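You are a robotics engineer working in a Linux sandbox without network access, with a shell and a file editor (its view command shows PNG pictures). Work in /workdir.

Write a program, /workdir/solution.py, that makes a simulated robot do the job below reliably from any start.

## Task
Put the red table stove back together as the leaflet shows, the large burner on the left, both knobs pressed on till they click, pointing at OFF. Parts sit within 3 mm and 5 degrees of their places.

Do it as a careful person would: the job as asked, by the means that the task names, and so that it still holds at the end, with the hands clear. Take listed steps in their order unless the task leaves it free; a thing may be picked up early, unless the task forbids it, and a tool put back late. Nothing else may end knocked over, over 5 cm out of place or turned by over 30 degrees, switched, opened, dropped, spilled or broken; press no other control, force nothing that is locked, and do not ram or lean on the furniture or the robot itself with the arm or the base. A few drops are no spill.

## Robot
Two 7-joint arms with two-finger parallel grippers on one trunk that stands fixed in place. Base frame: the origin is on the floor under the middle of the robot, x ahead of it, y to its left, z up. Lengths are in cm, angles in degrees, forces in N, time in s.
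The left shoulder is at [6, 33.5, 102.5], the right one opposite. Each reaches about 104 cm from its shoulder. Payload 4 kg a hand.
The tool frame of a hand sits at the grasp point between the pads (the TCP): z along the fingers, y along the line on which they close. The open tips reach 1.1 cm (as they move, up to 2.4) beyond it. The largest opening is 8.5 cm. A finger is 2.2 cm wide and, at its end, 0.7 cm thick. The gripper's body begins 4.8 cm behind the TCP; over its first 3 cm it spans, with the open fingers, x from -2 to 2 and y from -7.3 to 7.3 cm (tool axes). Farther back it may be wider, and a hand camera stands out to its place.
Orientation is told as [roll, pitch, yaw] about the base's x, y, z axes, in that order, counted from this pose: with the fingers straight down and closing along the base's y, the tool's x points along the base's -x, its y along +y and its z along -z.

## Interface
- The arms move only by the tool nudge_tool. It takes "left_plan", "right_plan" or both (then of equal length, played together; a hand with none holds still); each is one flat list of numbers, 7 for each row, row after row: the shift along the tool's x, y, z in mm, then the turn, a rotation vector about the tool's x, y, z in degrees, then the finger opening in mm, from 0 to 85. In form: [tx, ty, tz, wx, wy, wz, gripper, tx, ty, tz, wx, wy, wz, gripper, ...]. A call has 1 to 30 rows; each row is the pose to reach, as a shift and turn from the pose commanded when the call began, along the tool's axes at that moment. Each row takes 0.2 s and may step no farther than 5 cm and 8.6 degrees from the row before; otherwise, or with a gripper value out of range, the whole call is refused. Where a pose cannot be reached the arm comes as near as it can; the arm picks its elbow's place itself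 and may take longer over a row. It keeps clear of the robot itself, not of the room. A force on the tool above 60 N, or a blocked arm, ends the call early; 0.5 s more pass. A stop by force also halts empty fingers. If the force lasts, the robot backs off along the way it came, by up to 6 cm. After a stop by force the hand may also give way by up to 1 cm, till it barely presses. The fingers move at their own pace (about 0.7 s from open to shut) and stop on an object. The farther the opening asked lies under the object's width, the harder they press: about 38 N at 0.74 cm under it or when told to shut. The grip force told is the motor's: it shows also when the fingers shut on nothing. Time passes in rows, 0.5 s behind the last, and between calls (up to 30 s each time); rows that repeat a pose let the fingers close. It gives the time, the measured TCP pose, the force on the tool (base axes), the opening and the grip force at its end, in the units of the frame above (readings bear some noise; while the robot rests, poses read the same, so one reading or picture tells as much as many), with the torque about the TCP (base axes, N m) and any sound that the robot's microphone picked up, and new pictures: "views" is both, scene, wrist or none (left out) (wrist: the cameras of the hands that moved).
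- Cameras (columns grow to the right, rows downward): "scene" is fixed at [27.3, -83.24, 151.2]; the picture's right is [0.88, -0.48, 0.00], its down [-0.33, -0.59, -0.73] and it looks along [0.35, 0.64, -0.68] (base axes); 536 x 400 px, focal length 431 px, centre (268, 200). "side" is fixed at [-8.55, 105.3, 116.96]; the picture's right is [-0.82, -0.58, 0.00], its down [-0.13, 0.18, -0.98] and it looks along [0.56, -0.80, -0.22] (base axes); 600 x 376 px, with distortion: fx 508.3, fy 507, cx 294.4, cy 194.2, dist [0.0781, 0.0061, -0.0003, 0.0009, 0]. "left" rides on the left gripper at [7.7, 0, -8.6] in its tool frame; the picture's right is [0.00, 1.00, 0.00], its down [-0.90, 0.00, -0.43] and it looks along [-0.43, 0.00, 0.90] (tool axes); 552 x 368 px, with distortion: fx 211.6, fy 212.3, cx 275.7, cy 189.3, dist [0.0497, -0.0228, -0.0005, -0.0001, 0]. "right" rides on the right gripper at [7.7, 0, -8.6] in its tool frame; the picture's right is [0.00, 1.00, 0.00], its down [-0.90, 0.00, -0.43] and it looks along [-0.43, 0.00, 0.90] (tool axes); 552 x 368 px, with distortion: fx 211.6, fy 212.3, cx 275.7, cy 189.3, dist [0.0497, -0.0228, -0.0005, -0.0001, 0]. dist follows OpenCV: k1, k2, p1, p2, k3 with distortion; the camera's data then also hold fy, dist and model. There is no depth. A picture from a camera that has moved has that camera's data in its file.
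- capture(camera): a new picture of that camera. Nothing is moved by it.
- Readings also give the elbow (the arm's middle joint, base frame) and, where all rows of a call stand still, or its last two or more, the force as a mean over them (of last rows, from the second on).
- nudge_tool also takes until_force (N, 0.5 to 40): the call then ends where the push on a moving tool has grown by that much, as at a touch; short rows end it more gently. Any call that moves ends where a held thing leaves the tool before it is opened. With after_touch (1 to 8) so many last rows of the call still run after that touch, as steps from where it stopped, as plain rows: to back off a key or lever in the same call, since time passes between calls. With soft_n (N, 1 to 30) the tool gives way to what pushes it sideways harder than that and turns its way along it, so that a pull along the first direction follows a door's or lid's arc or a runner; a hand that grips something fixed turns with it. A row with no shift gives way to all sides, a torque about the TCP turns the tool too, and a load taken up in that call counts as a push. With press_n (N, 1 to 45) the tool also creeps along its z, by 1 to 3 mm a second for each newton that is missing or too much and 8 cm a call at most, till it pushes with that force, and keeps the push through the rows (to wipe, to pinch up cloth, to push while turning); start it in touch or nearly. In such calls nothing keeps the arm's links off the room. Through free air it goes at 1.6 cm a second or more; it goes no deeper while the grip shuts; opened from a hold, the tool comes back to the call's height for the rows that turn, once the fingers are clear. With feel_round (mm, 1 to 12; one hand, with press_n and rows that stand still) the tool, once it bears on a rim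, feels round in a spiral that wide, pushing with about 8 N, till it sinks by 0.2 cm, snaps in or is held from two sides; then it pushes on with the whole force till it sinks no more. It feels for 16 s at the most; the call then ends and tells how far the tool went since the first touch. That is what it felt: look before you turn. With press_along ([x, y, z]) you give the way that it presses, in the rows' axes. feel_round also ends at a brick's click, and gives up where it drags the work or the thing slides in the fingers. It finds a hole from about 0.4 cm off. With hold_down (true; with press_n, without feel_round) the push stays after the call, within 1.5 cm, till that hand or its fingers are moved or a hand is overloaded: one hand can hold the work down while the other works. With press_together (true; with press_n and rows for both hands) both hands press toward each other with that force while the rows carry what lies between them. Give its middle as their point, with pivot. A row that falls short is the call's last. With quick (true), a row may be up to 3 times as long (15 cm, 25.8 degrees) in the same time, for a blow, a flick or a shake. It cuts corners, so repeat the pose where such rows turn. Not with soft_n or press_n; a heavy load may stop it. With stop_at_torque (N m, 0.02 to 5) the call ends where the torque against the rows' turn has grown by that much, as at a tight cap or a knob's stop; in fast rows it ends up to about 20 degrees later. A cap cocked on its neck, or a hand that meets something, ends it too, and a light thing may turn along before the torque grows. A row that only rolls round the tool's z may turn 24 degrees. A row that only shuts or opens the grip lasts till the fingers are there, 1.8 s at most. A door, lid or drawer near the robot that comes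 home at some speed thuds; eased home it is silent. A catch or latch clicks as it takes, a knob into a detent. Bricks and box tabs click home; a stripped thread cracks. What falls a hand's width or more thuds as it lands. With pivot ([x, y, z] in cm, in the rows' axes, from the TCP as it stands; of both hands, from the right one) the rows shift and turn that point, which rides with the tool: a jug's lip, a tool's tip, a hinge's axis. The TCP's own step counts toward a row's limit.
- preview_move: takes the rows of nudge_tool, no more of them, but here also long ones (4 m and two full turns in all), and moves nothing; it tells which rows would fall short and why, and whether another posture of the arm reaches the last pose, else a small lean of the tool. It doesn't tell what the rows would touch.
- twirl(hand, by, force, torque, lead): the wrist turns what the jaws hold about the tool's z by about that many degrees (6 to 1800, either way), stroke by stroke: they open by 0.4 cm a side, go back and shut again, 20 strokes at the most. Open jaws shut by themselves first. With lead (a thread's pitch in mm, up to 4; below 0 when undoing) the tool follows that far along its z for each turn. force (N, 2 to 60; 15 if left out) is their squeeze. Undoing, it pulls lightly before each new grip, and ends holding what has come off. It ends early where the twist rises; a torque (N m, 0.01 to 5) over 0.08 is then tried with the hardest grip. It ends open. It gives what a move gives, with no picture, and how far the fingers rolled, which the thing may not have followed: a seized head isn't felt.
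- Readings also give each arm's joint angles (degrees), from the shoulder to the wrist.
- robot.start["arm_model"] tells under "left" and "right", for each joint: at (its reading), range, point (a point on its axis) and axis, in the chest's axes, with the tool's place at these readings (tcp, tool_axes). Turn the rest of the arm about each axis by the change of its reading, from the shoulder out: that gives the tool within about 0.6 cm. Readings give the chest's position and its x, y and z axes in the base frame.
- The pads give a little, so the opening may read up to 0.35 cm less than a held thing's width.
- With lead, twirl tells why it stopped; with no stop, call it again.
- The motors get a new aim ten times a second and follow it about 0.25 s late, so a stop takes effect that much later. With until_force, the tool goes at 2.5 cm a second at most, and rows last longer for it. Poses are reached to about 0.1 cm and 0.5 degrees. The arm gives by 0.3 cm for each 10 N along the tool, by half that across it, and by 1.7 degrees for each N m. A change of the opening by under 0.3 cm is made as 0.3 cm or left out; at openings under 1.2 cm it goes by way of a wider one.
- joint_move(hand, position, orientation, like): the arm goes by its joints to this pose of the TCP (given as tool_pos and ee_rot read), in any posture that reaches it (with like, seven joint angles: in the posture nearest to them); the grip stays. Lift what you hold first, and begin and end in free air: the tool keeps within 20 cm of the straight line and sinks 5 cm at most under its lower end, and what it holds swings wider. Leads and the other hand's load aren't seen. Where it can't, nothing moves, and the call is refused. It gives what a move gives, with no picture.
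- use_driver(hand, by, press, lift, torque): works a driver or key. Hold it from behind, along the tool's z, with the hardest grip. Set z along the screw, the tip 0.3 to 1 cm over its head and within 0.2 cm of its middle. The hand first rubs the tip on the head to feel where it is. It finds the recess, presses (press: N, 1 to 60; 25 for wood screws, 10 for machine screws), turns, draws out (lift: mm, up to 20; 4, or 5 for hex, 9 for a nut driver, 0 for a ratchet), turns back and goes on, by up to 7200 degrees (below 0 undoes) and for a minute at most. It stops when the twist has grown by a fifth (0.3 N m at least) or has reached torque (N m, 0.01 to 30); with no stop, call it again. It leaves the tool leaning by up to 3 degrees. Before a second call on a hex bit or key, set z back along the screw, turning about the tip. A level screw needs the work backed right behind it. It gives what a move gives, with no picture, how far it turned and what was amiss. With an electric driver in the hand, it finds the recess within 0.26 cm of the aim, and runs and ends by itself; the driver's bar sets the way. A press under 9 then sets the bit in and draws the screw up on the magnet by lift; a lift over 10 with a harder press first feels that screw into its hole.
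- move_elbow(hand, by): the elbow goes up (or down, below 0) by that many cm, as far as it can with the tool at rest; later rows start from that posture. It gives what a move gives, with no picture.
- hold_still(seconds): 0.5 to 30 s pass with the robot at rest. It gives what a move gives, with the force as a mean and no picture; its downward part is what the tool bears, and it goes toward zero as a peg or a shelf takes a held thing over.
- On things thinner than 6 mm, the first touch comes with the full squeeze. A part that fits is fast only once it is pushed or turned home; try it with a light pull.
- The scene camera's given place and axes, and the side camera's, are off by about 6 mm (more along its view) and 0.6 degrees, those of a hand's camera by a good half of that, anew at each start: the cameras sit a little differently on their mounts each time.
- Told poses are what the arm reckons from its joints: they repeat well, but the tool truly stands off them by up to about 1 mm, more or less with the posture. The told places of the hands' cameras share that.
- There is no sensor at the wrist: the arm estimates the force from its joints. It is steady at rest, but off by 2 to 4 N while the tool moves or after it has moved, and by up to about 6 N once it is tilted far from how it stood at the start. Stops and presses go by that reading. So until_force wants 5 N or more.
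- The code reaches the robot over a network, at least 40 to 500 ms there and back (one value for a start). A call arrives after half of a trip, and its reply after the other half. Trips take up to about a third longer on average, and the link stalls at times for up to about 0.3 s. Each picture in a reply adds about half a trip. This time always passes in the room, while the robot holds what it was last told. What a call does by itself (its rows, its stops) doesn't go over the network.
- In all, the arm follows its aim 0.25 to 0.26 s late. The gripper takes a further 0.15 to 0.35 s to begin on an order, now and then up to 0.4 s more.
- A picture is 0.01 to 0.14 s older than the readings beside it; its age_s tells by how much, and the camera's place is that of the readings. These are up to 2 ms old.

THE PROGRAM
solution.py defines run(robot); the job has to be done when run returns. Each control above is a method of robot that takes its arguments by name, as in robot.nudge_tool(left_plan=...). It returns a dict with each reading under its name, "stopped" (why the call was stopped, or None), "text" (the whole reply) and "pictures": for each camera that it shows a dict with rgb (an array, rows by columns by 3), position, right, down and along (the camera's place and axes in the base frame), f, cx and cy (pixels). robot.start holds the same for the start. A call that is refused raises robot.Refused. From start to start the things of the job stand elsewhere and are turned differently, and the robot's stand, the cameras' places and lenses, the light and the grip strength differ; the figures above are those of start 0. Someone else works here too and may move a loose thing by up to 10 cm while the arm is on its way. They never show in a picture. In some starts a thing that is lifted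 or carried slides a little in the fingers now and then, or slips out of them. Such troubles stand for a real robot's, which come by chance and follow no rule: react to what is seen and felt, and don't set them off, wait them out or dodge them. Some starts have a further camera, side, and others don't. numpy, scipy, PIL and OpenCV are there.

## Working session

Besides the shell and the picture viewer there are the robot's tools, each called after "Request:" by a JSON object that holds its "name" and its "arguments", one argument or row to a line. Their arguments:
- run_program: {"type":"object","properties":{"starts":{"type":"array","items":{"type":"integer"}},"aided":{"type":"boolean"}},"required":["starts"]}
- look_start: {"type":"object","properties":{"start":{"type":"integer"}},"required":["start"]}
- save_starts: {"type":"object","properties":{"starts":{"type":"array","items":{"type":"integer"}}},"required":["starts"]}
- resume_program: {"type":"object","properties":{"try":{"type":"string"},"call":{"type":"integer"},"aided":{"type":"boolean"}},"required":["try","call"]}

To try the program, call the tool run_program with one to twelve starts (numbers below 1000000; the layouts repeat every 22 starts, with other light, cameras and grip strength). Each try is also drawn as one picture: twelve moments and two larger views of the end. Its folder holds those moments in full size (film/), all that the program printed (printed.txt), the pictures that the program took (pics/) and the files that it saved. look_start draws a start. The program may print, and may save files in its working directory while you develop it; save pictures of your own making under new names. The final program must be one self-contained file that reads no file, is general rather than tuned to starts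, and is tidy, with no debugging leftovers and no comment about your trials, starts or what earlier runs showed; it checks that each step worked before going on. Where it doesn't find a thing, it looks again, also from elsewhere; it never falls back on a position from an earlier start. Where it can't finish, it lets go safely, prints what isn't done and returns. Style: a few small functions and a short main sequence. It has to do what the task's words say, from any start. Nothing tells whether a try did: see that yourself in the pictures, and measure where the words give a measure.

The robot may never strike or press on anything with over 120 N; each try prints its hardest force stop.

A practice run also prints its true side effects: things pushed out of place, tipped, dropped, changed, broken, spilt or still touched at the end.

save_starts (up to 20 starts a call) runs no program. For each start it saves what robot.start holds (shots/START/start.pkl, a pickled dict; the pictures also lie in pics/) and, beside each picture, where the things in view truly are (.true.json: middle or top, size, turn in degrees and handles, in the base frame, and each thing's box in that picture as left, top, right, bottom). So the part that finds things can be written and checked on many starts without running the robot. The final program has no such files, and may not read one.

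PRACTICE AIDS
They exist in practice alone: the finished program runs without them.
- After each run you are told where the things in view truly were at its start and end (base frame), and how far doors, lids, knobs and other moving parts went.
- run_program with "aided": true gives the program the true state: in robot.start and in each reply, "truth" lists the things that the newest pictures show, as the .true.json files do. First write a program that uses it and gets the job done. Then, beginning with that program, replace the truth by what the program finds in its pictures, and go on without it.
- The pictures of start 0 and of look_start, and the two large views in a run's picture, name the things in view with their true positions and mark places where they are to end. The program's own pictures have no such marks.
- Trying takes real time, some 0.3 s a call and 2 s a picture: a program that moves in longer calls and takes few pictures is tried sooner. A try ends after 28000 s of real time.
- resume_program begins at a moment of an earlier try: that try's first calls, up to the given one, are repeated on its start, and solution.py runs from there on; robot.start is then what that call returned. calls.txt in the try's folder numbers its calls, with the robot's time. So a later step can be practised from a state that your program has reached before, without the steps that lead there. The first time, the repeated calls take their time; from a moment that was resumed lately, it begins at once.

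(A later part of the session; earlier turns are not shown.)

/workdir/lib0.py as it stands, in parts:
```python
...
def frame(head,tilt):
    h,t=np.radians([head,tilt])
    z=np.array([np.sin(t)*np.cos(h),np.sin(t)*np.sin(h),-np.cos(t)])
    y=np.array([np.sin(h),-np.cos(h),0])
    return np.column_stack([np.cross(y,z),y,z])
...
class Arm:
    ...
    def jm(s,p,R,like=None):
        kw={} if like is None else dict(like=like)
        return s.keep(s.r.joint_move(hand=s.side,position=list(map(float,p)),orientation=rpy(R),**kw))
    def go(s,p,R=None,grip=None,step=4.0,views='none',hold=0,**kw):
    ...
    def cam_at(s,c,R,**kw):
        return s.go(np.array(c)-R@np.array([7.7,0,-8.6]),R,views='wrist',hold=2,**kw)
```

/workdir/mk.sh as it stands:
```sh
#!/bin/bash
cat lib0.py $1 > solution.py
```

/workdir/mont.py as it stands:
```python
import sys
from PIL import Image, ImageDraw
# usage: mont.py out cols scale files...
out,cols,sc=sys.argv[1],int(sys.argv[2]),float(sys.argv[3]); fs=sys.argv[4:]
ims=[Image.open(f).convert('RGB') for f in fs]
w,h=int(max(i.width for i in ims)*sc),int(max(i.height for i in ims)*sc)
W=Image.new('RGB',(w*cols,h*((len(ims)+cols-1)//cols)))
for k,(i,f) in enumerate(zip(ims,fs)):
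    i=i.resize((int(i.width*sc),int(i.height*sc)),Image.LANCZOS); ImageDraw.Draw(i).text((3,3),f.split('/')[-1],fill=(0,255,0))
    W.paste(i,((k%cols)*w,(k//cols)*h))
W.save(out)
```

View /workdir/tmp/a.png

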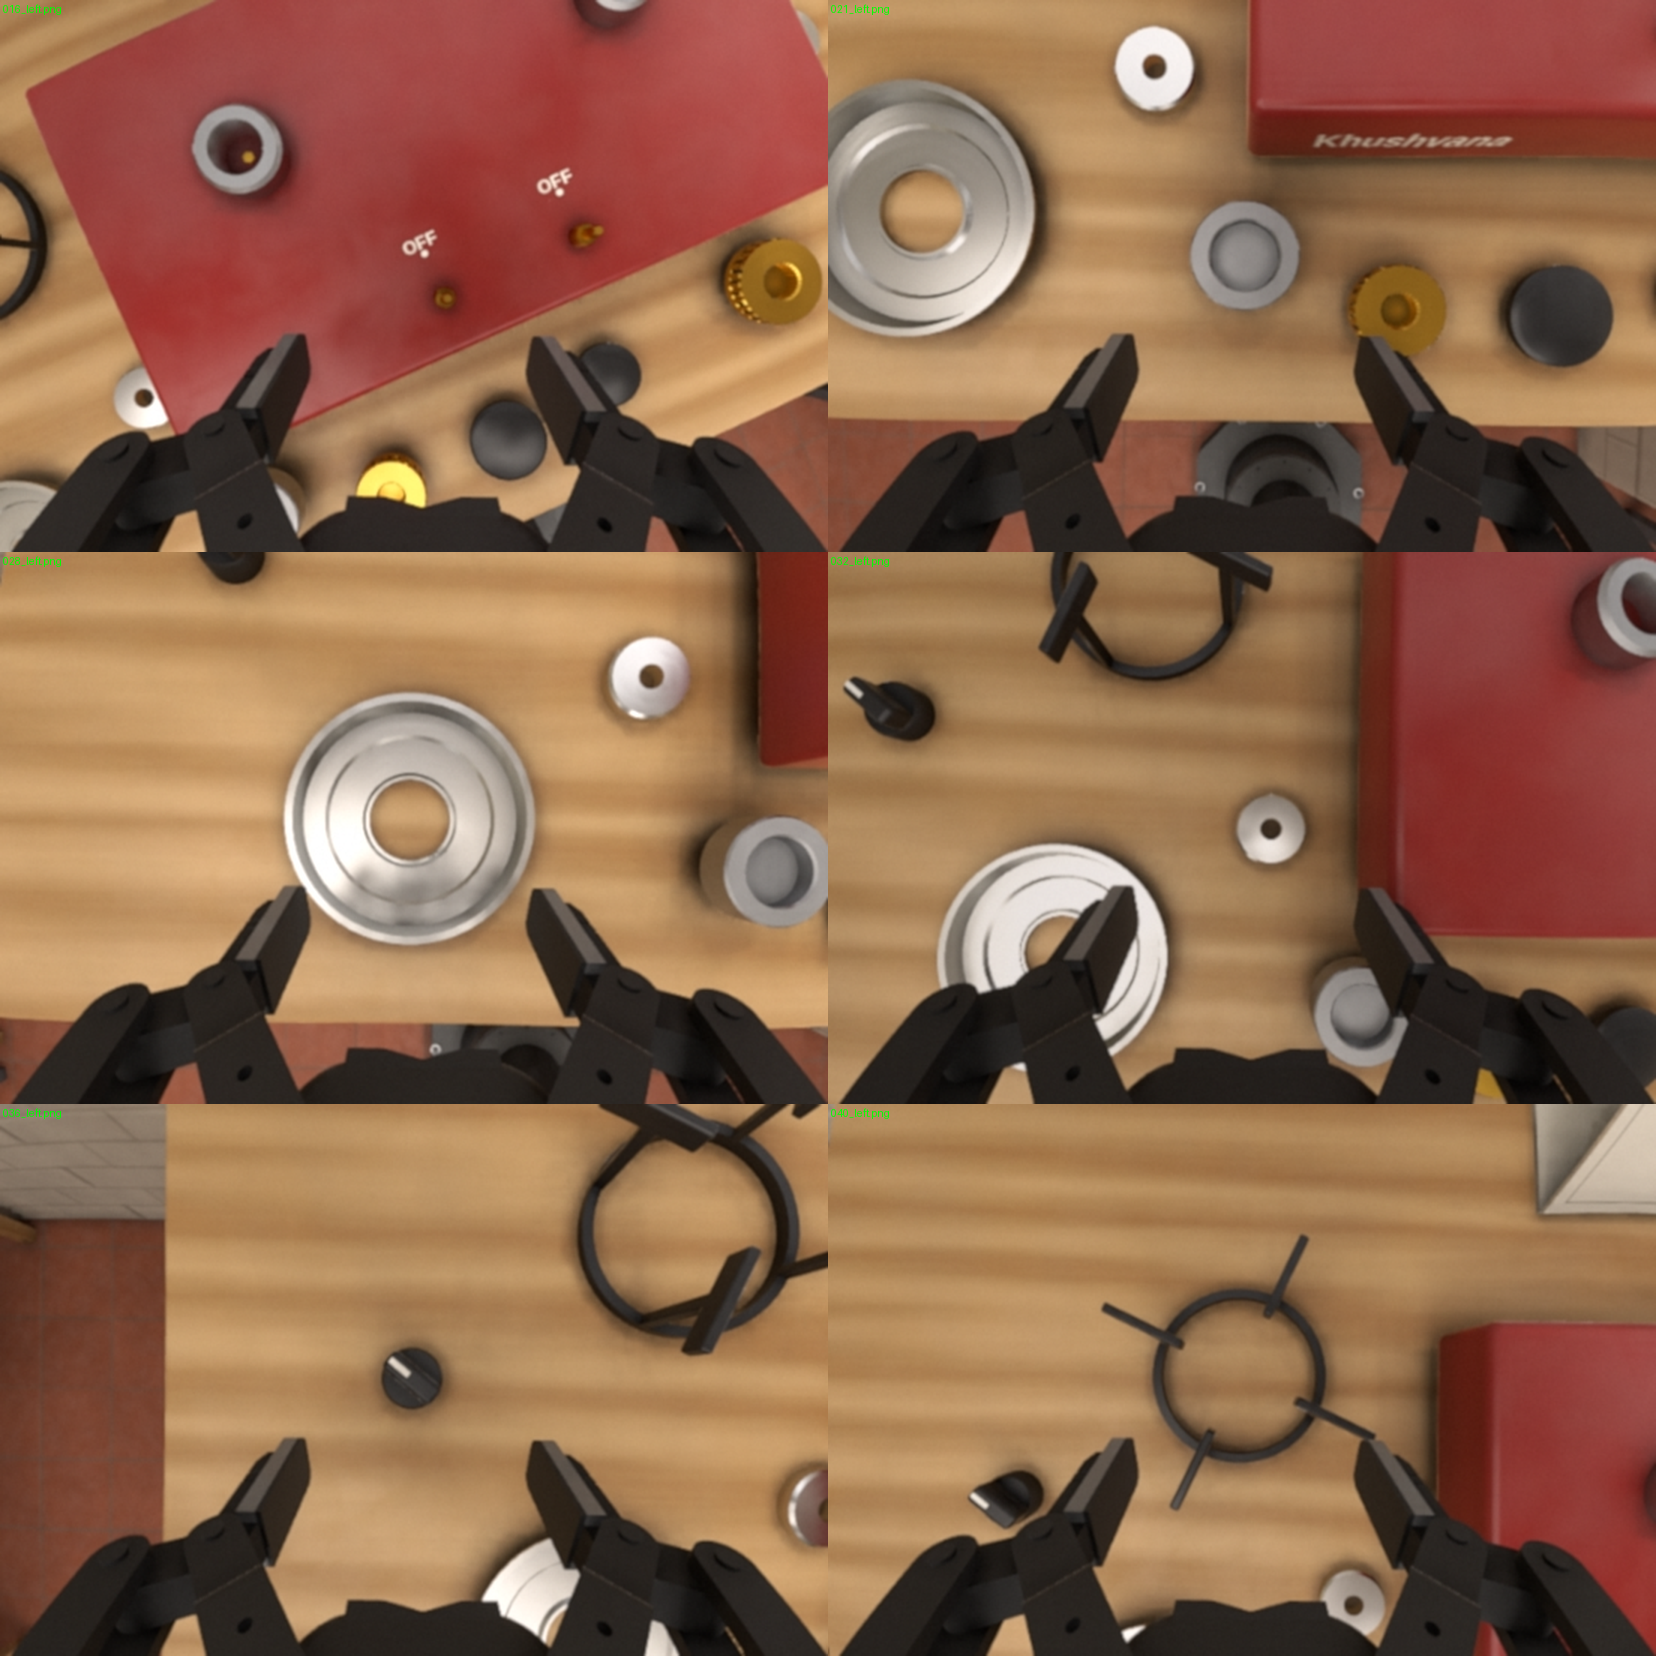

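View /workdir/runs/004_start0/film.png

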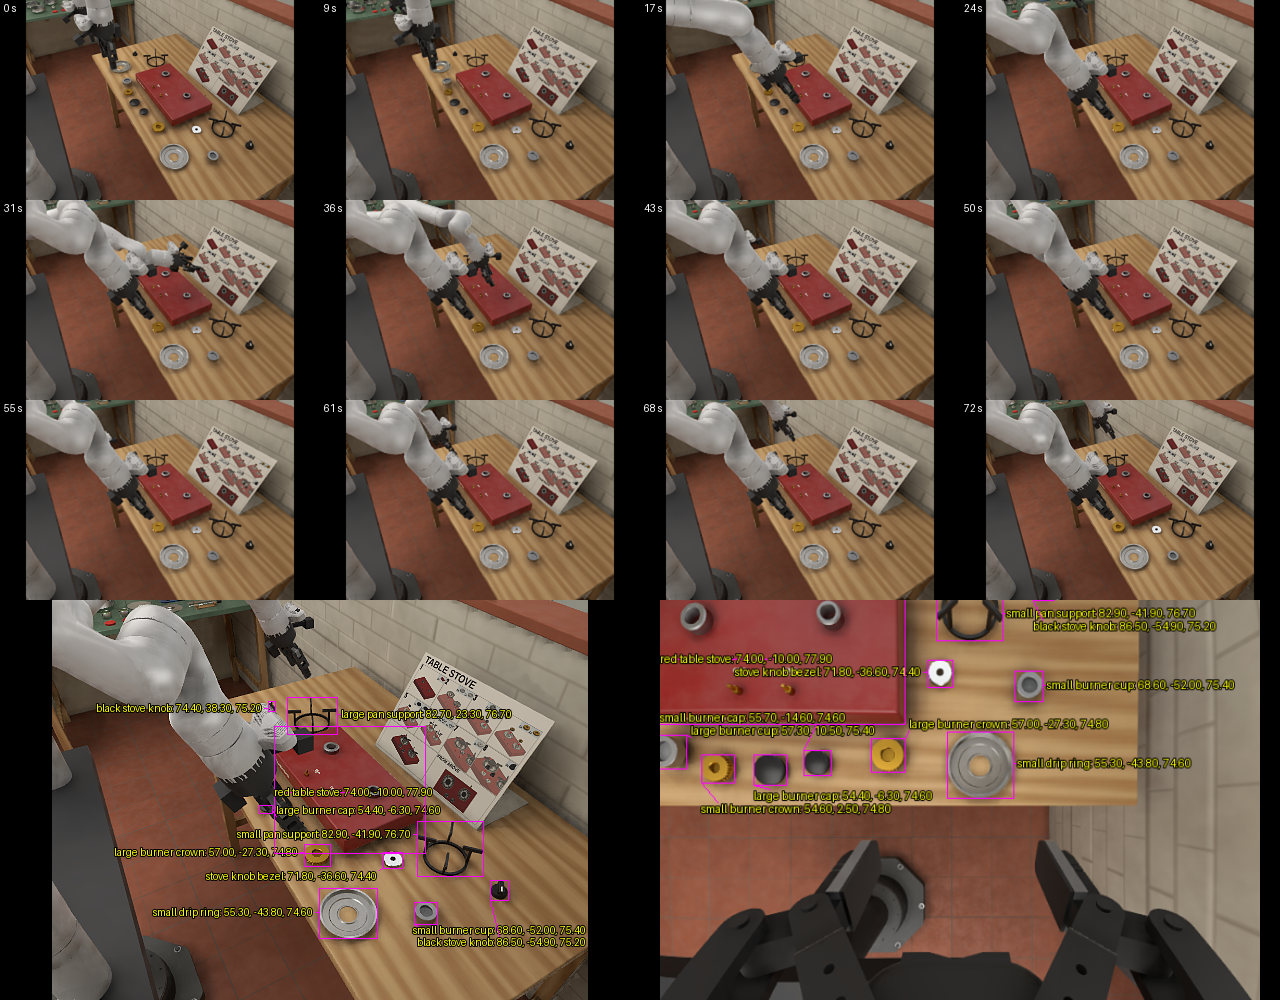

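```bash
cd /workdir; cat > e2.py <<'E'
def run(robot):
    st={'last':robot.start}
    L,Rr=Arm(robot,'left',st),Arm(robot,'right',st)
    L.go([40,40,105])
    # side views, camera underneath
    R=frame(180,-68)
    off=R@np.array([7.7,0,-8.6])
    Rr.go(np.array([44,-27.3,95])-off,R); print(Rr.p,Rr.q)
    for c in ([46,-27.3,77],[46,-14.6,77],[46,-6.3,77],[44,-43.8,77]):
        Rr.cam_at(c,R); print(Rr.p,Rr.q)
    Rr.go(Rr.p+[0,0,12])
    Rr.go(np.array([56,-10,92])-off,R)
    Rr.cam_at([57.5,-10,82.5],R); print(Rr.p,Rr.q)
    Rr.cam_at([66,-10,85],R); print(Rr.p,Rr.q)
    Rr.cam_at([68,-21,85],R); print(Rr.p,Rr.q)
    Rr.go(Rr.p+[-10,0,12])
    Rr.go(np.array([60,-48,92])-off,R)
    Rr.cam_at([61,-52,80],R); print(Rr.p,Rr.q)
    Rr.cam_at([68,-43,83],R); print(Rr.p,Rr.q)
    Rr.cam_at([77,-55,80],R); print(Rr.p,Rr.q)
    Rr.go(Rr.p+[0,0,10])
    Rr.go([50,-35,105],frame(180,0))
    Rr.jm([50,-35,105],frame(0,25.5),like=[0,25,0,90,0,40,-90])
    Rr.cam_at([75,-19,105],frame(0,70)); print(Rr.p,Rr.q)
    Rr.cam_at([83,-19,93],frame(0,70)); print(Rr.p,Rr.q)
    Rr.cam_at([75,-19,105],frame(0,40)); print(Rr.p,Rr.q)
    Rr.cam_at([66,-14,95.5],frame(0,25.5)); print(Rr.p,Rr.q)
    Rr.go([50,-35,105])
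    L.go(np.array([44,10.5,95])-off,R); print(L.p,L.q)
    for c in ([46,10.5,77],[46,2.5,77]):
        L.cam_at(c,R); print(L.p,L.q)
    L.go(L.p+[0,0,12])
E
./mk.sh e2.py
```

```text
(no output)
```

Request:
{"name": "run_program", "arguments": {
  "starts": [0]
}}

```text
start 0: the program ran to its end; ended at 75 s after 28 calls; force stops 0; side effects: none; picture: runs/005_start0/film.png
truly, at the start (base frame, cm): large drip ring middle [59.7, 28.4, 74.6], turned 165.0 degrees; large burner cup middle [57.3, 10.5, 75.4], turned -82.0 degrees; large burner crown middle [57.0, -27.3, 74.8], turned -68.0 degrees; large burner cap middle [54.4, -6.3, 74.6], turned 157.0 degrees; large pan support middle [82.7, 23.3, 76.7], turned -70.0 degrees; stove knob bezel middle [67.5, 15.5, 74.4], turned -108.0 degrees; small drip ring middle [55.3, -43.8, 74.6], turned -166.0 degrees; small burner cup middle [68.6, -52.0, 75.4], turned -169.0 degrees; small burner crown middle [54.6, 2.5, 74.8], turned 173.0 degrees; small burner cap middle [55.7, -14.6, 74.6], turned -24.0 degrees; small pan support middle [82.9, -41.9, 76.7], turned 88.0 degrees; stove knob bezel middle [71.8, -36.6, 74.4], turned 160.0 degrees; black stove knob middle [74.4, 38.3, 75.2], turned -39.0 degrees; black stove knob middle [86.5, -54.9, 75.2], turned 135.0 degrees
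truly, at the end (base frame, cm): large drip ring middle [59.7, 28.4, 74.6], turned 165.0 degrees; large burner cup middle [57.3, 10.5, 75.4], turned -82.0 degrees; large burner crown middle [57.0, -27.3, 74.8], turned -68.0 degrees; large burner cap middle [54.4, -6.3, 74.6], turned 157.0 degrees; large pan support middle [82.7, 23.3, 76.7], turned -70.0 degrees; stove knob bezel middle [67.5, 15.5, 74.4], turned -108.0 degrees; small drip ring middle [55.3, -43.8, 74.6], turned -166.0 degrees; small burner cup middle [68.6, -52.0, 75.4], turned -169.0 degrees; small burner crown middle [54.6, 2.5, 74.8], turned 173.0 degrees; small burner cap middle [55.7, -14.6, 74.6], turned -24.0 degrees; small pan support middle [82.9, -41.9, 76.7], turned 88.0 degrees; stove knob bezel middle [71.8, -36.6, 74.4], turned 160.0 degrees; black stove knob middle [74.4, 38.3, 75.2], turned -39.0 degrees; black stove knob middle [86.5, -54.9, 75.2], turned 135.0 degrees; red table stove middle [74.0, -10.0, 77.9], turned -90.0 degrees
[ 54.28 -26.77  99.55] [-29.7, 30.8, -62.5, 144.8, 139.4, 63.9, 36.7]
[ 54.57 -26.78  98.67] [-34.7, 54.9, -86.3, 144.9, 131.9, 88.5, 57.4]
[ 56.82 -14.61  80.93] [5.5, 76.3, -45.4, 132.7, 150.1, 107.1, 29.2]
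[56.88 -6.26 80.87] [18.4, 73.2, -44.4, 122.2, 139.5, 101.1, 27.5]
[ 55.8  -28.72  81.01] [-23.4, 82.8, -44.7, 145.0, 175.2, 108.0, 45.1]
[ 68.39 -10.04  86.38] [-5.0, 78.0, -65.3, 112.7, 151.9, 92.0, 59.4]
[ 76.84 -10.04  88.97] [-6.8, 76.0, -66.4, 98.3, 149.5, 77.5, 68.4]
[ 78.85 -21.01  88.85] [-21.4, 75.0, -65.4, 103.1, 155.5, 68.1, 68.7]
[ 71.87 -51.95  83.94] [-67.9, 88.1, -71.8, 110.0, 171.3, 40.1, 88.3]
[ 78.9  -43.02  86.92] [-51.7, 84.8, -74.1, 103.7, 163.8, 48.6, 86.7]
[ 87.84 -55.06  83.97] [-51.3, 86.7, -68.7, 75.4, 161.0, 20.6, 92.2]
[ 80.43 -18.99  94.71] [53.4, 63.0, 63.9, 102.2, 18.6, -34.1, -68.9]
[ 88.56 -19.07  83.26] [44.7, 80.1, 60.6, 83.1, 8.9, -29.8, -70.7]
[ 74.43 -19.03  92.82] [17.8, 37.4, 2.8, 91.4, 38.4, 14.3, -50.4]
[ 62.65 -13.99  84.46] [21.4, 38.4, -3.1, 98.9, 32.1, 22.4, -51.0]
[54.87 10.51 98.86] [-87.8, -47.9, -108.1, 130.8, -6.7, -24.5, 134.9]
[56.88 10.51 80.9 ] [-99.7, -76.6, -126.5, 127.7, -19.3, -43.3, 121.2]
[56.8   2.45 80.94] [-90.8, -77.5, -122.9, 116.8, -26.5, -25.4, 125.6]
```

```bash
cd /workdir; P=runs/005_start0/pics; ls $P/*.png | tr '\n' ' '; python3 - <<'E'
import glob
from PIL import Image, ImageDraw
fs=sorted(f for f in glob.glob('runs/005_start0/pics/*.png') if '000_' not in f)
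idx=[1,2,4,5,6,7,8,9,14,15]
W=Image.new('RGB',(828*2,340*5))
for k,i in enumerate(idx):
    im=Image.open(fs[i]).rotate(180).crop((0,110,552,337)).resize((828,340),Image.LANCZOS)
    ImageDraw.Draw(im).text((3,3),fs[i][-13:],fill=(0,255,0))
    W.paste(im,((k%2)*828,(k//2)*340))
W.save('tmp/a.png')
W=Image.new('RGB',(1600,800))
W.paste(Image.open(fs[11]).crop((176,40,376,240)).resize((800,800),Image.LANCZOS),(0,0))
W.paste(Image.open(fs[13]).crop((176,70,376,270)).resize((800,800),Image.LANCZOS),(800,0))
W.save('tmp/b.png')
E
```

```text
runs/005_start0/pics/000_left.png runs/005_start0/pics/000_right.png runs/005_start0/pics/000_scene.png runs/005_start0/pics/000_side.png runs/005_start0/pics/004_right.png runs/005_start0/pics/005_right.png runs/005_start0/pics/007_right.png runs/005_start0/pics/008_right.png runs/005_start0/pics/012_right.png runs/005_start0/pics/014_right.png runs/005_start0/pics/015_right.png runs/005_start0/pics/019_right.png runs/005_start0/pics/020_right.png runs/005_start0/pics/022_right.png runs/005_start0/pics/028_right.png runs/005_start0/pics/029_right.png runs/005_start0/pics/031_right.png runs/005_start0/pics/032_right.png runs/005_start0/pics/036_left.png runs/005_start0/pics/038_left.png 
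```

View /workdir/tmp/a.png

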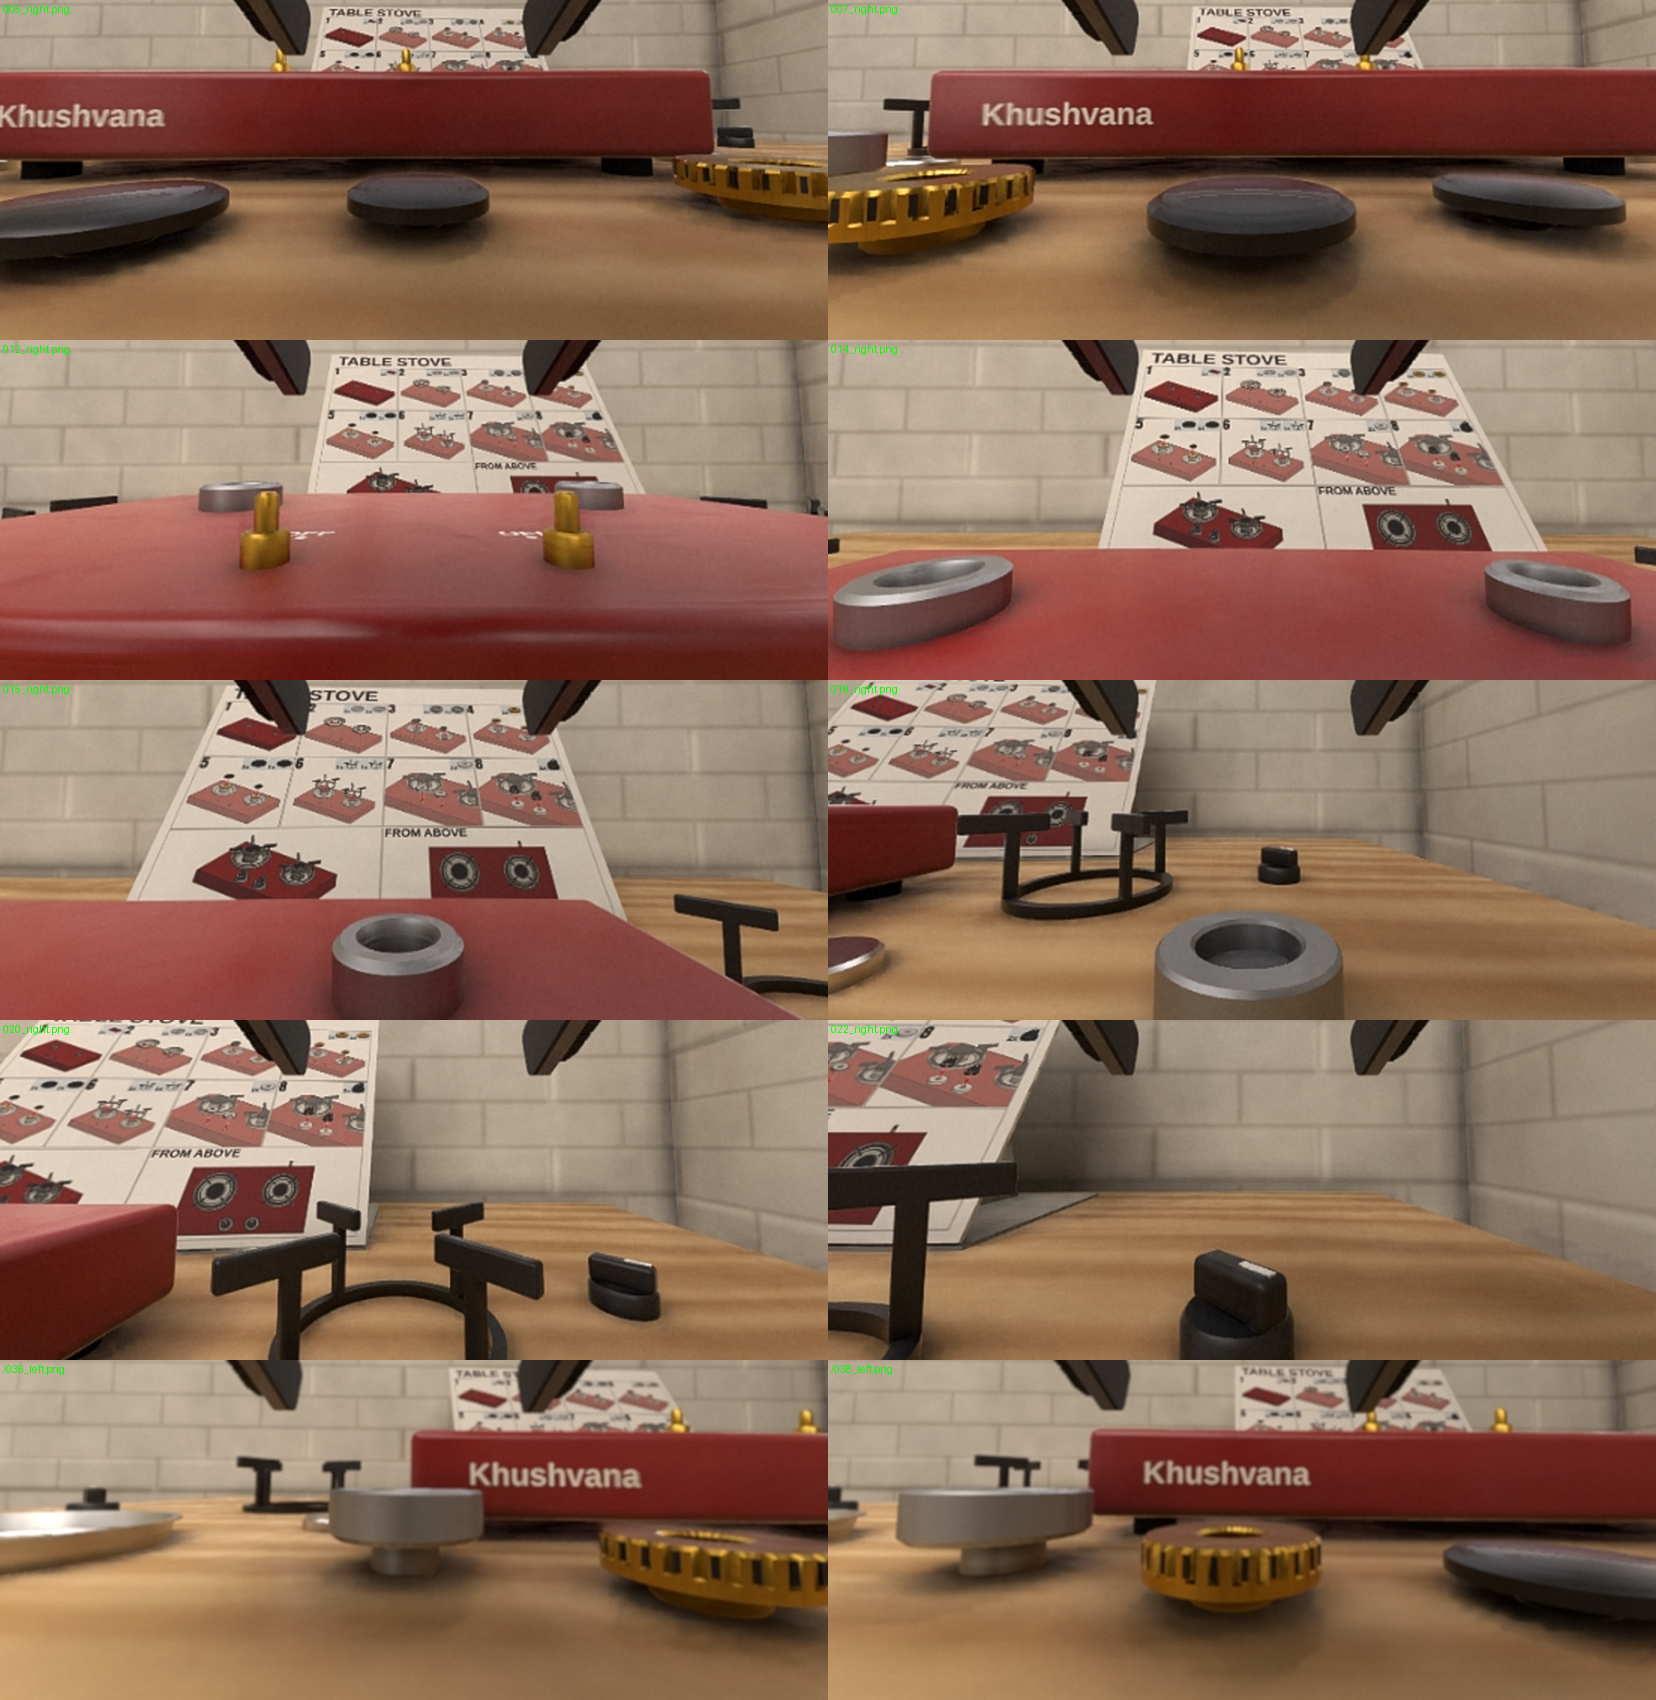

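View /workdir/tmp/b.png

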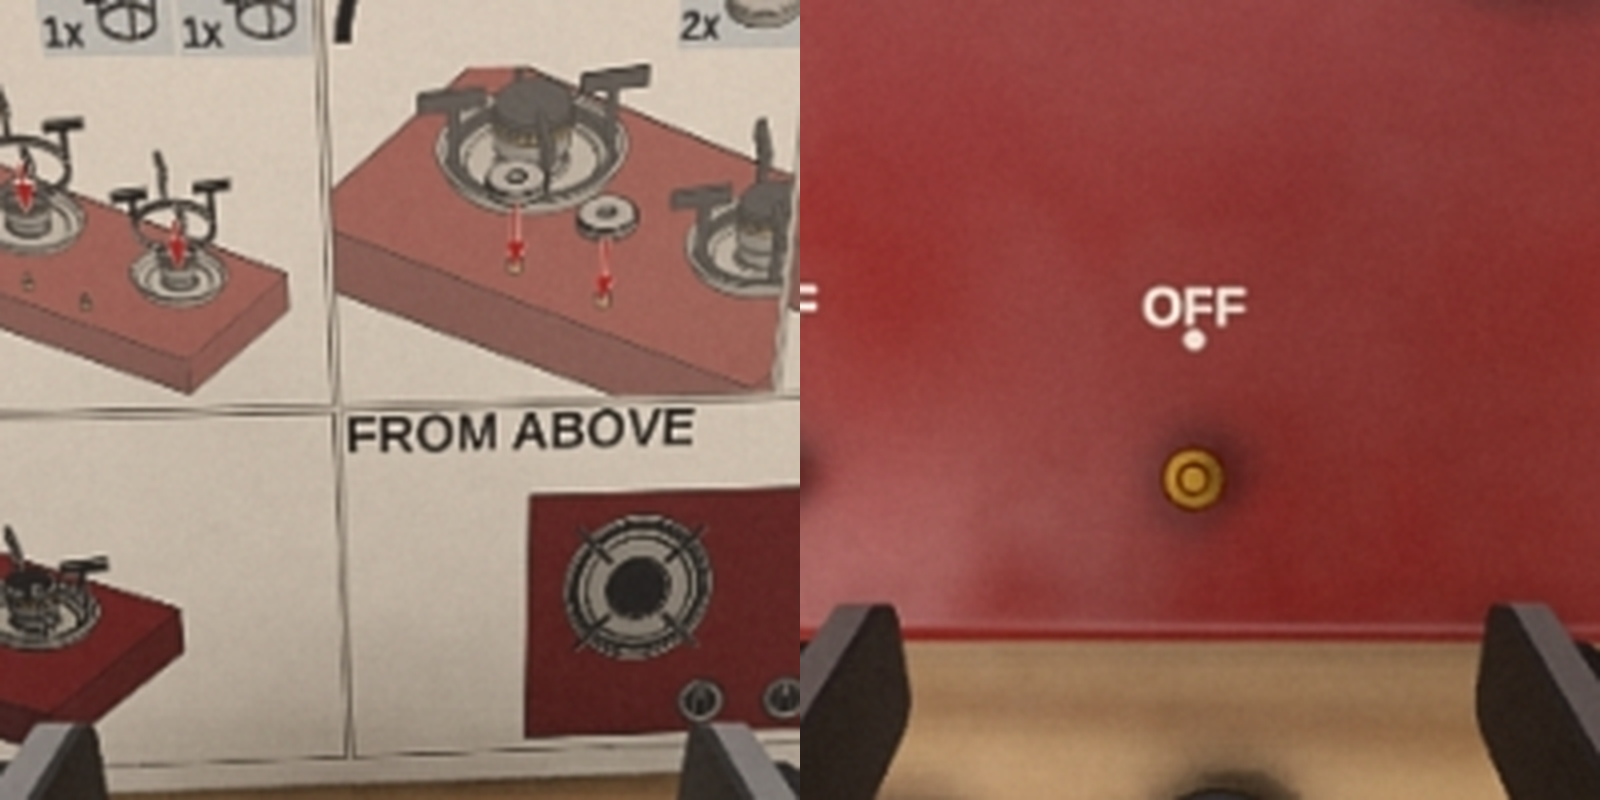

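```bash
cd /workdir
cat > dv.py <<'E'
import numpy as np, cv2, json
from PIL import Image
def load(p):
    p=p.replace('.png','')
    d=json.load(open(p+'.json')); d={k:(np.array(v) if isinstance(v,list) else v) for k,v in d.items()}
    d['rgb']=np.array(Image.open(p+'.png').convert('RGB')); return d
def proj(c,P):
    Q=(np.asarray(P,float)-c['position'])@np.array([c['right'],c['down'],c['along']]).T
    x,y=Q[...,0]/Q[...,2],Q[...,1]/Q[...,2]
    k1,k2,p1,p2,k3=c.get('dist',np.zeros(5)); r=x*x+y*y; g=1+k1*r+k2*r*r
    return np.stack([c['f']*(x*g+2*p1*x*y+p2*(r+2*x*x))+c['cx'],c.get('fy',c['f'])*(y*g+p1*(r+2*y*y)+2*p2*x*y)+c['cy']],-1)
def plane(c,o,u,v,half,res=0.02,grid=True):
    a=np.arange(-half[0],half[0],res); b=np.arange(-half[1],half[1],res)
    P=np.array(o)+a[None,:,None]*np.array(u)+b[:,None,None]*np.array(v)
    uv=proj(c,P).astype(np.float32)
    im=cv2.remap(c['rgb'],uv[...,0],uv[...,1],cv2.INTER_CUBIC)
    if grid:
        for s in np.arange(-int(half[0]),half[0],0.5):
            for t in np.arange(-int(half[1]),half[1],0.5):
                p=(int(round((s+half[0])/res)),int(round((t+half[1])/res)))
                cv2.circle(im,p,2 if s%1==0 and t%1==0 else 1,(0,255,255) if s==0 or t==0 else (0,255,0),-1)
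    return im
def top(c,o,half,res=0.02,grid=True): return plane(c,o,[0,-1,0],[-1,0,0],(half,half),res,grid)
def side(c,o,half,res=0.02):
    d=np.array(o)-c['position']; u=np.array([d[1],-d[0],0]); u/=np.linalg.norm(u)
    return plane(c,o,u,[0,0,-1],half,res)
def tile(ims,cols,path):
    h=max(i.shape[0] for i in ims); w=max(i.shape[1] for i in ims)
    W=np.zeros((h*((len(ims)+cols-1)//cols),w*cols,3),np.uint8)
    for k,i in enumerate(ims): W[(k//cols)*h:(k//cols)*h+i.shape[0],(k%cols)*w:(k%cols)*w+i.shape[1]]=i
    Image.fromarray(W).save(path)
E
python3 - <<'E'
from dv import *
A='runs/005_start0/pics/';B='runs/004_start0/pics/'
h=(4,3)
ims=[side(load(A+'036_left'),[57.3,10.5,75],h),side(load(A+'038_left'),[54.6,2.5,75],h),side(load(A+'007_right'),[54.4,-6.3,75],h),side(load(A+'005_right'),[55.7,-14.6,75],h),
side(load(A+'012_right'),[66.2,-14,81],h),side(load(A+'014_right'),[77.5,0.5,81],h),side(load(A+'015_right'),[77.5,-21,81],h),side(load(A+'020_right'),[86.5,-54.9,75],h),
top(load(B+'021_left'),[57.3,10.5,76.8],4),top(load(B+'024_left'),[54.6,2.5,75.7],4),top(load(B+'032_left'),[67.5,15.5,74.8],4),top(load(B+'036_left'),[74.4,38.3,76.5],4)]
tile(ims,4,'tmp/a.png')
E
```

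```text
(no output)
```

View /workdir/tmp/a.png

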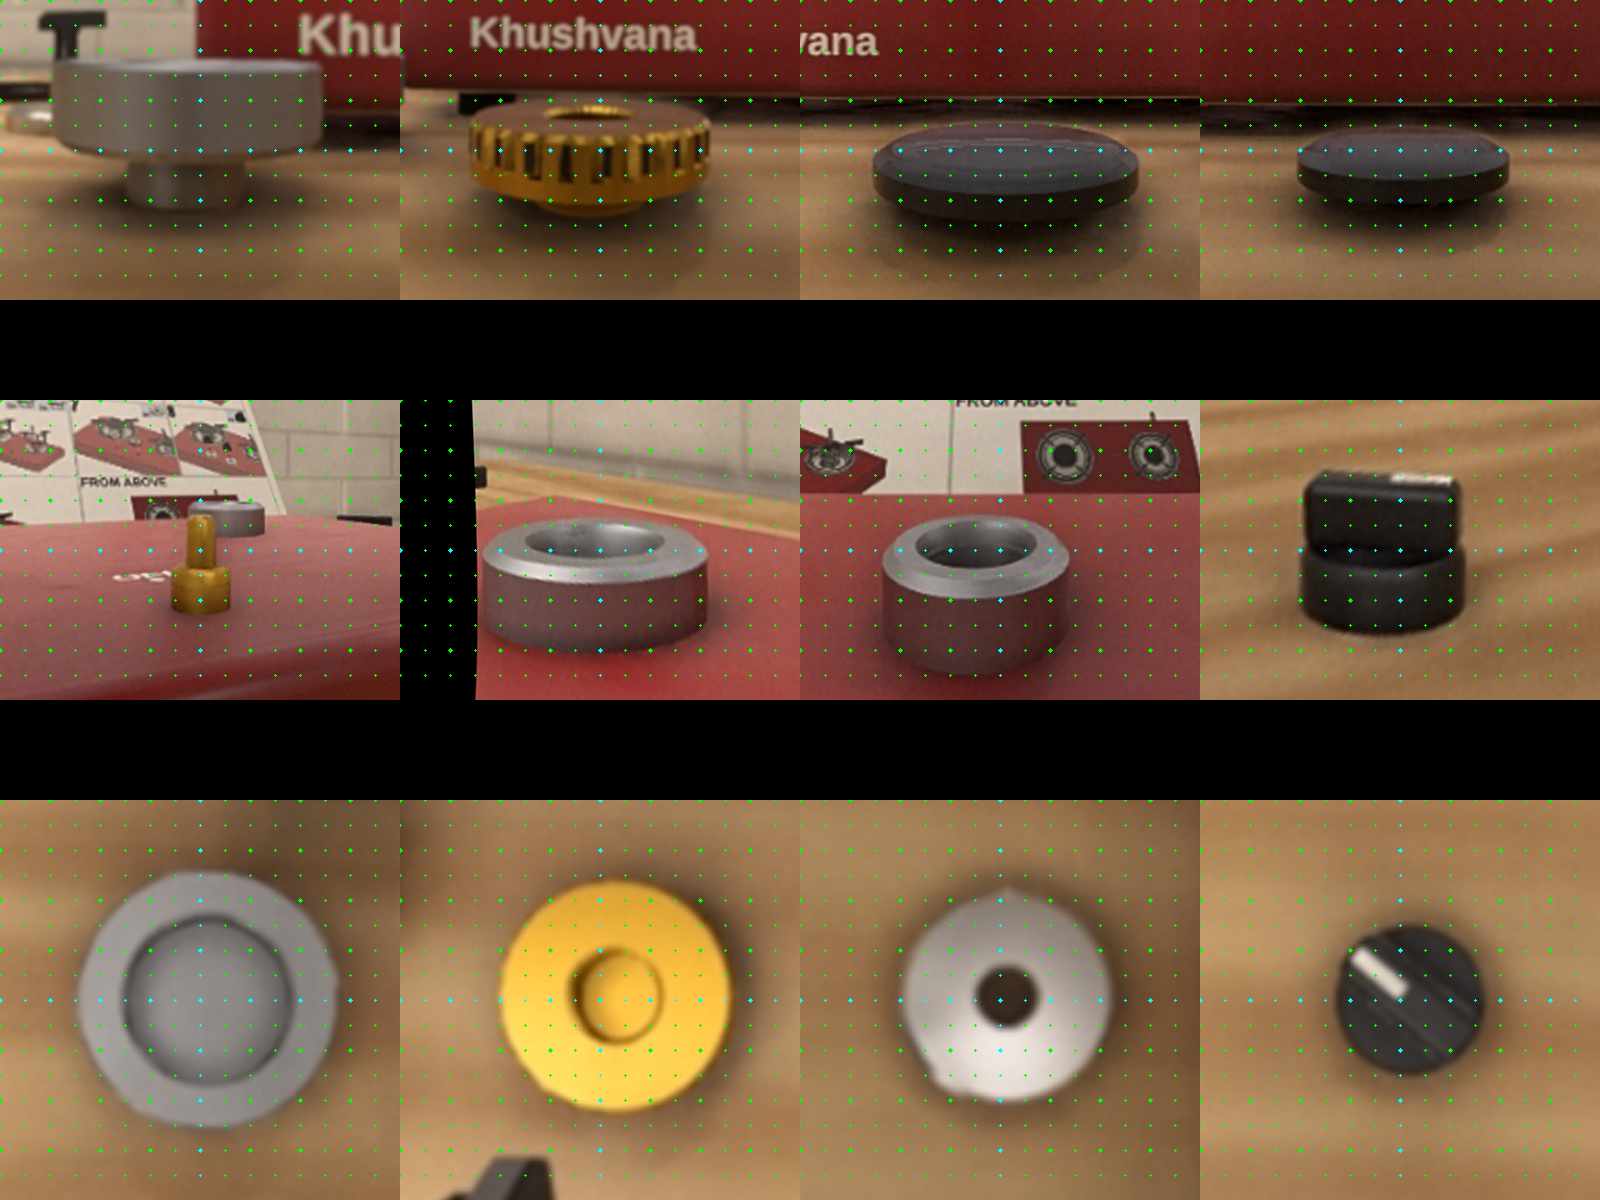

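```bash
cd /workdir; cat > e3.py <<'E'
import json
def run(robot):
    st={'last':robot.start}
    L,Rr=Arm(robot,'left',st),Arm(robot,'right',st)
    for a,s in ((L,1),(Rr,-1)):
        a.jm([45,38*s,108],frame(0,25.5),like=[0,25,0,90,0,40,-90])
    log=[]; truth={}
    def shot(a,c,R):
        r=a.cam_at(c,R)
        p=r['pictures'][a.side]
        log.append(dict(side=a.side,p=a.p.tolist(),R=a.R.tolist(),q=a.q,pos=p['position'].tolist()))
        tr=r['truth']
        for t in (tr['things'] if isinstance(tr,dict) else tr):
            truth[t['name']+str(t['centre'])]=t
    for a,s in ((L,1),(Rr,-1)):
        shot(a,[74,38*s-5,120],frame(0,25.5))
        shot(a,[60,38*s-5,120],frame(0,25.5))
        shot(a,[66,-5,120],frame(-20*s,25.5))
        y=[t for t in truth.values() if 'table stove' in t['name']]
        c=np.array(y[0]['centre'][:2]+[80]) if y else np.array([74,-10,80.])
        for d,h,t in (([0,0,24],-15,30),([3.5,10.5,19],-20,35),([3.5,-10.5,19],-20,35),([-7.5,4,17],0,25),([-7.5,-4,17],0,25),([-5,0,22],-70,30),([-8,0,22],30,35),([-12,0,20],-20,50),([0,0,22],-20,15)):
            shot(a,c+np.array(d)*[1,s,1],frame(h*s,t))
        a.go(a.p+[-5,0,12])
        a.go([45,38*s,108],frame(0,25.5))
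    json.dump(dict(log=log,truth=list(truth.values())),open('log.json','w'))
E
./mk.sh e3.py
```

```text
(no output)
```

Request:
{"name": "run_program", "arguments": {
  "starts": [6,8],
  "aided": true
}}

```text
start 6: the program ran to its end; ended at 73 s after 30 calls; force stops 0; side effects: none; picture: runs/006_start6/film.png
truly, at the start (base frame, cm): large drip ring middle [55.4, 33.5, 74.6], turned 4.0 degrees; large burner cup middle [68.5, 33.7, 75.4], turned 21.0 degrees; large burner crown middle [53.3, -20.8, 74.8], turned -106.0 degrees; large burner cap middle [56.3, 0.7, 74.6], turned -28.0 degrees; large pan support middle [80.0, 27.1, 76.7], turned -180.0 degrees; stove knob bezel middle [65.6, 21.5, 74.4], turned -103.0 degrees; small drip ring middle [63.5, -49.4, 74.6], turned -2.0 degrees; small burner cup middle [54.7, -28.4, 75.4], turned 90.0 degrees; small burner crown middle [55.8, 16.5, 74.8], turned -1.0 degrees; small burner cap middle [56.0, -11.5, 74.6], turned -94.0 degrees; small pan support middle [87.1, -38.2, 76.7], turned 126.0 degrees; stove knob bezel middle [64.1, -34.5, 74.4], turned -73.0 degrees; black stove knob middle [74.4, 43.0, 75.2], turned -67.0 degrees; black stove knob middle [54.9, -38.8, 75.2], turned -89.0 degrees; red table stove middle [74.0, -5.0, 77.9], turned -90.0 degrees
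truly, at the end (base frame, cm): large drip ring middle [55.4, 33.5, 74.6], turned 4.0 degrees; large burner cup middle [68.5, 33.7, 75.4], turned 21.0 degrees; large burner crown middle [53.3, -20.8, 74.8], turned -106.0 degrees; large burner cap middle [56.3, 0.7, 74.6], turned -28.0 degrees; large pan support middle [80.0, 27.1, 76.7], turned -180.0 degrees; stove knob bezel middle [65.6, 21.5, 74.4], turned -103.0 degrees; small drip ring middle [63.5, -49.4, 74.6], turned -2.0 degrees; small burner cup middle [54.7, -28.4, 75.4], turned 90.0 degrees; small burner crown middle [55.8, 16.5, 74.8], turned -1.0 degrees; small burner cap middle [56.0, -11.5, 74.6], turned -94.0 degrees; small pan support middle [87.1, -38.2, 76.7], turned 126.0 degrees; stove knob bezel middle [64.1, -34.5, 74.4], turned -73.0 degrees; black stove knob middle [74.4, 43.0, 75.2], turned -67.0 degrees; black stove knob middle [54.9, -38.8, 75.2], turned -89.0 degrees

start 8: the program ran to its end; ended at 71 s after 30 calls; force stops 0; side effects: none; picture: runs/006_start8/film.png
truly, at the start (base frame, cm): large drip ring middle [67.9, 31.8, 74.6], turned -130.0 degrees; large burner cup middle [60.3, 4.7, 75.4], turned -142.0 degrees; large burner crown middle [59.8, -27.6, 74.8], turned -27.0 degrees; large burner cap middle [59.8, -12.6, 74.6], turned -91.0 degrees; large pan support middle [86.9, 16.3, 76.7], turned 74.0 degrees; stove knob bezel middle [71.6, 10.2, 74.4], turned -91.0 degrees; small drip ring middle [59.5, -52.9, 74.6], turned 29.0 degrees; small burner cup middle [61.9, -39.0, 75.4], turned 68.0 degrees; small burner crown middle [60.7, -3.4, 74.8], turned -91.0 degrees; small burner cap middle [60.6, -19.5, 74.6], turned -77.0 degrees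; small pan support middle [87.8, -51.1, 76.7], turned 9.0 degrees; stove knob bezel middle [77.0, -44.6, 74.4], turned 11.0 degrees; black stove knob middle [73.2, 18.1, 75.2], turned -108.0 degrees; black stove knob middle [75.3, -52.3, 75.2], turned 5.0 degrees; red table stove middle [79.0, -15.0, 77.9], turned -90.0 degrees
truly, at the end (base frame, cm): large drip ring middle [67.9, 31.8, 74.6], turned -130.0 degrees; large burner cup middle [60.3, 4.7, 75.4], turned -142.0 degrees; large burner crown middle [59.8, -27.6, 74.8], turned -27.0 degrees; large burner cap middle [59.8, -12.6, 74.6], turned -91.0 degrees; large pan support middle [86.9, 16.3, 76.7], turned 74.0 degrees; stove knob bezel middle [71.6, 10.2, 74.4], turned -91.0 degrees; small drip ring middle [59.5, -52.9, 74.6], turned 29.0 degrees; small burner cup middle [61.9, -39.0, 75.4], turned 68.0 degrees; small burner crown middle [60.7, -3.4, 74.8], turned -91.0 degrees; small burner cap middle [60.6, -19.5, 74.6], turned -77.0 degrees; small pan support middle [87.8, -51.1, 76.7], turned 9.0 degrees; stove knob bezel middle [77.0, -44.6, 74.4], turned 11.0 degrees; black stove knob middle [73.2, 18.1, 75.2], turned -108.0 degrees; black stove knob middle [75.3, -52.3, 75.2], turned 5.0 degrees
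```

```bash
cd /workdir; python3 mont.py tmp/a.png 4 0.72 $(ls runs/006_start6/pics/*_left.png | tail -12) $(ls runs/006_start8/pics/*_right.png | tail -12 | head -4); python3 - <<'E'
import json,numpy as np
from dv import *
import glob
d=json.load(open('runs/006_start6/log.json'))
fs=sorted(f for f in glob.glob('runs/006_start6/pics/*.png') if '000_' not in f)
np.set_printoptions(precision=3,suppress=True,linewidth=200)
for l,f in list(zip(d['log'],fs))[::3]:
    c=load(f); R=np.array(l['R']); 
    print(l['side'],R.T@(c['position']-l['p']),R.T@c['along'],R.T@c['right'],l['q'])
E
```

```text
left [ 7.736 -0.041 -8.647] [-0.429  0.     0.903] [0.001 1.    0.   ] [146.7, -39.6, 115.1, 67.6, 45.8, 69.0, -25.8]
left [ 7.724 -0.054 -8.65 ] [-0.428 -0.001  0.904] [0.    1.    0.001] [175.3, -53.5, 87.7, 69.6, 76.2, 87.3, -51.4]
left [ 7.696 -0.032 -8.628] [-0.429 -0.001  0.903] [-0.     1.     0.001] [175.3, -79.5, 90.6, 71.8, 106.8, 69.9, -52.4]
left [ 7.699 -0.04  -8.652] [-0.429 -0.     0.903] [0.001 1.    0.001] [175.3, -73.1, 90.5, 81.7, 97.1, 70.6, -49.1]
right [ 7.631  0.071 -8.636] [-0.428 -0.001  0.904] [0.    1.    0.001] [136.5, -42.5, 111.7, 65.2, 45.6, 70.0, -15.2]
right [ 7.626  0.041 -8.604] [-0.429  0.001  0.903] [ 0.001  1.    -0.001] [175.3, -52.8, 123.7, 77.0, 67.0, 50.9, -49.3]
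right [ 7.658  0.086 -8.615] [-0.429 -0.001  0.903] [0.001 1.    0.002] [168.3, -70.9, 95.3, 93.8, 96.4, 80.3, -83.7]
right [ 7.659  0.068 -8.609] [-0.429 -0.001  0.903] [0.    1.    0.001] [175.3, -71.3, 92.0, 89.6, 105.3, 88.0, -88.3]
```

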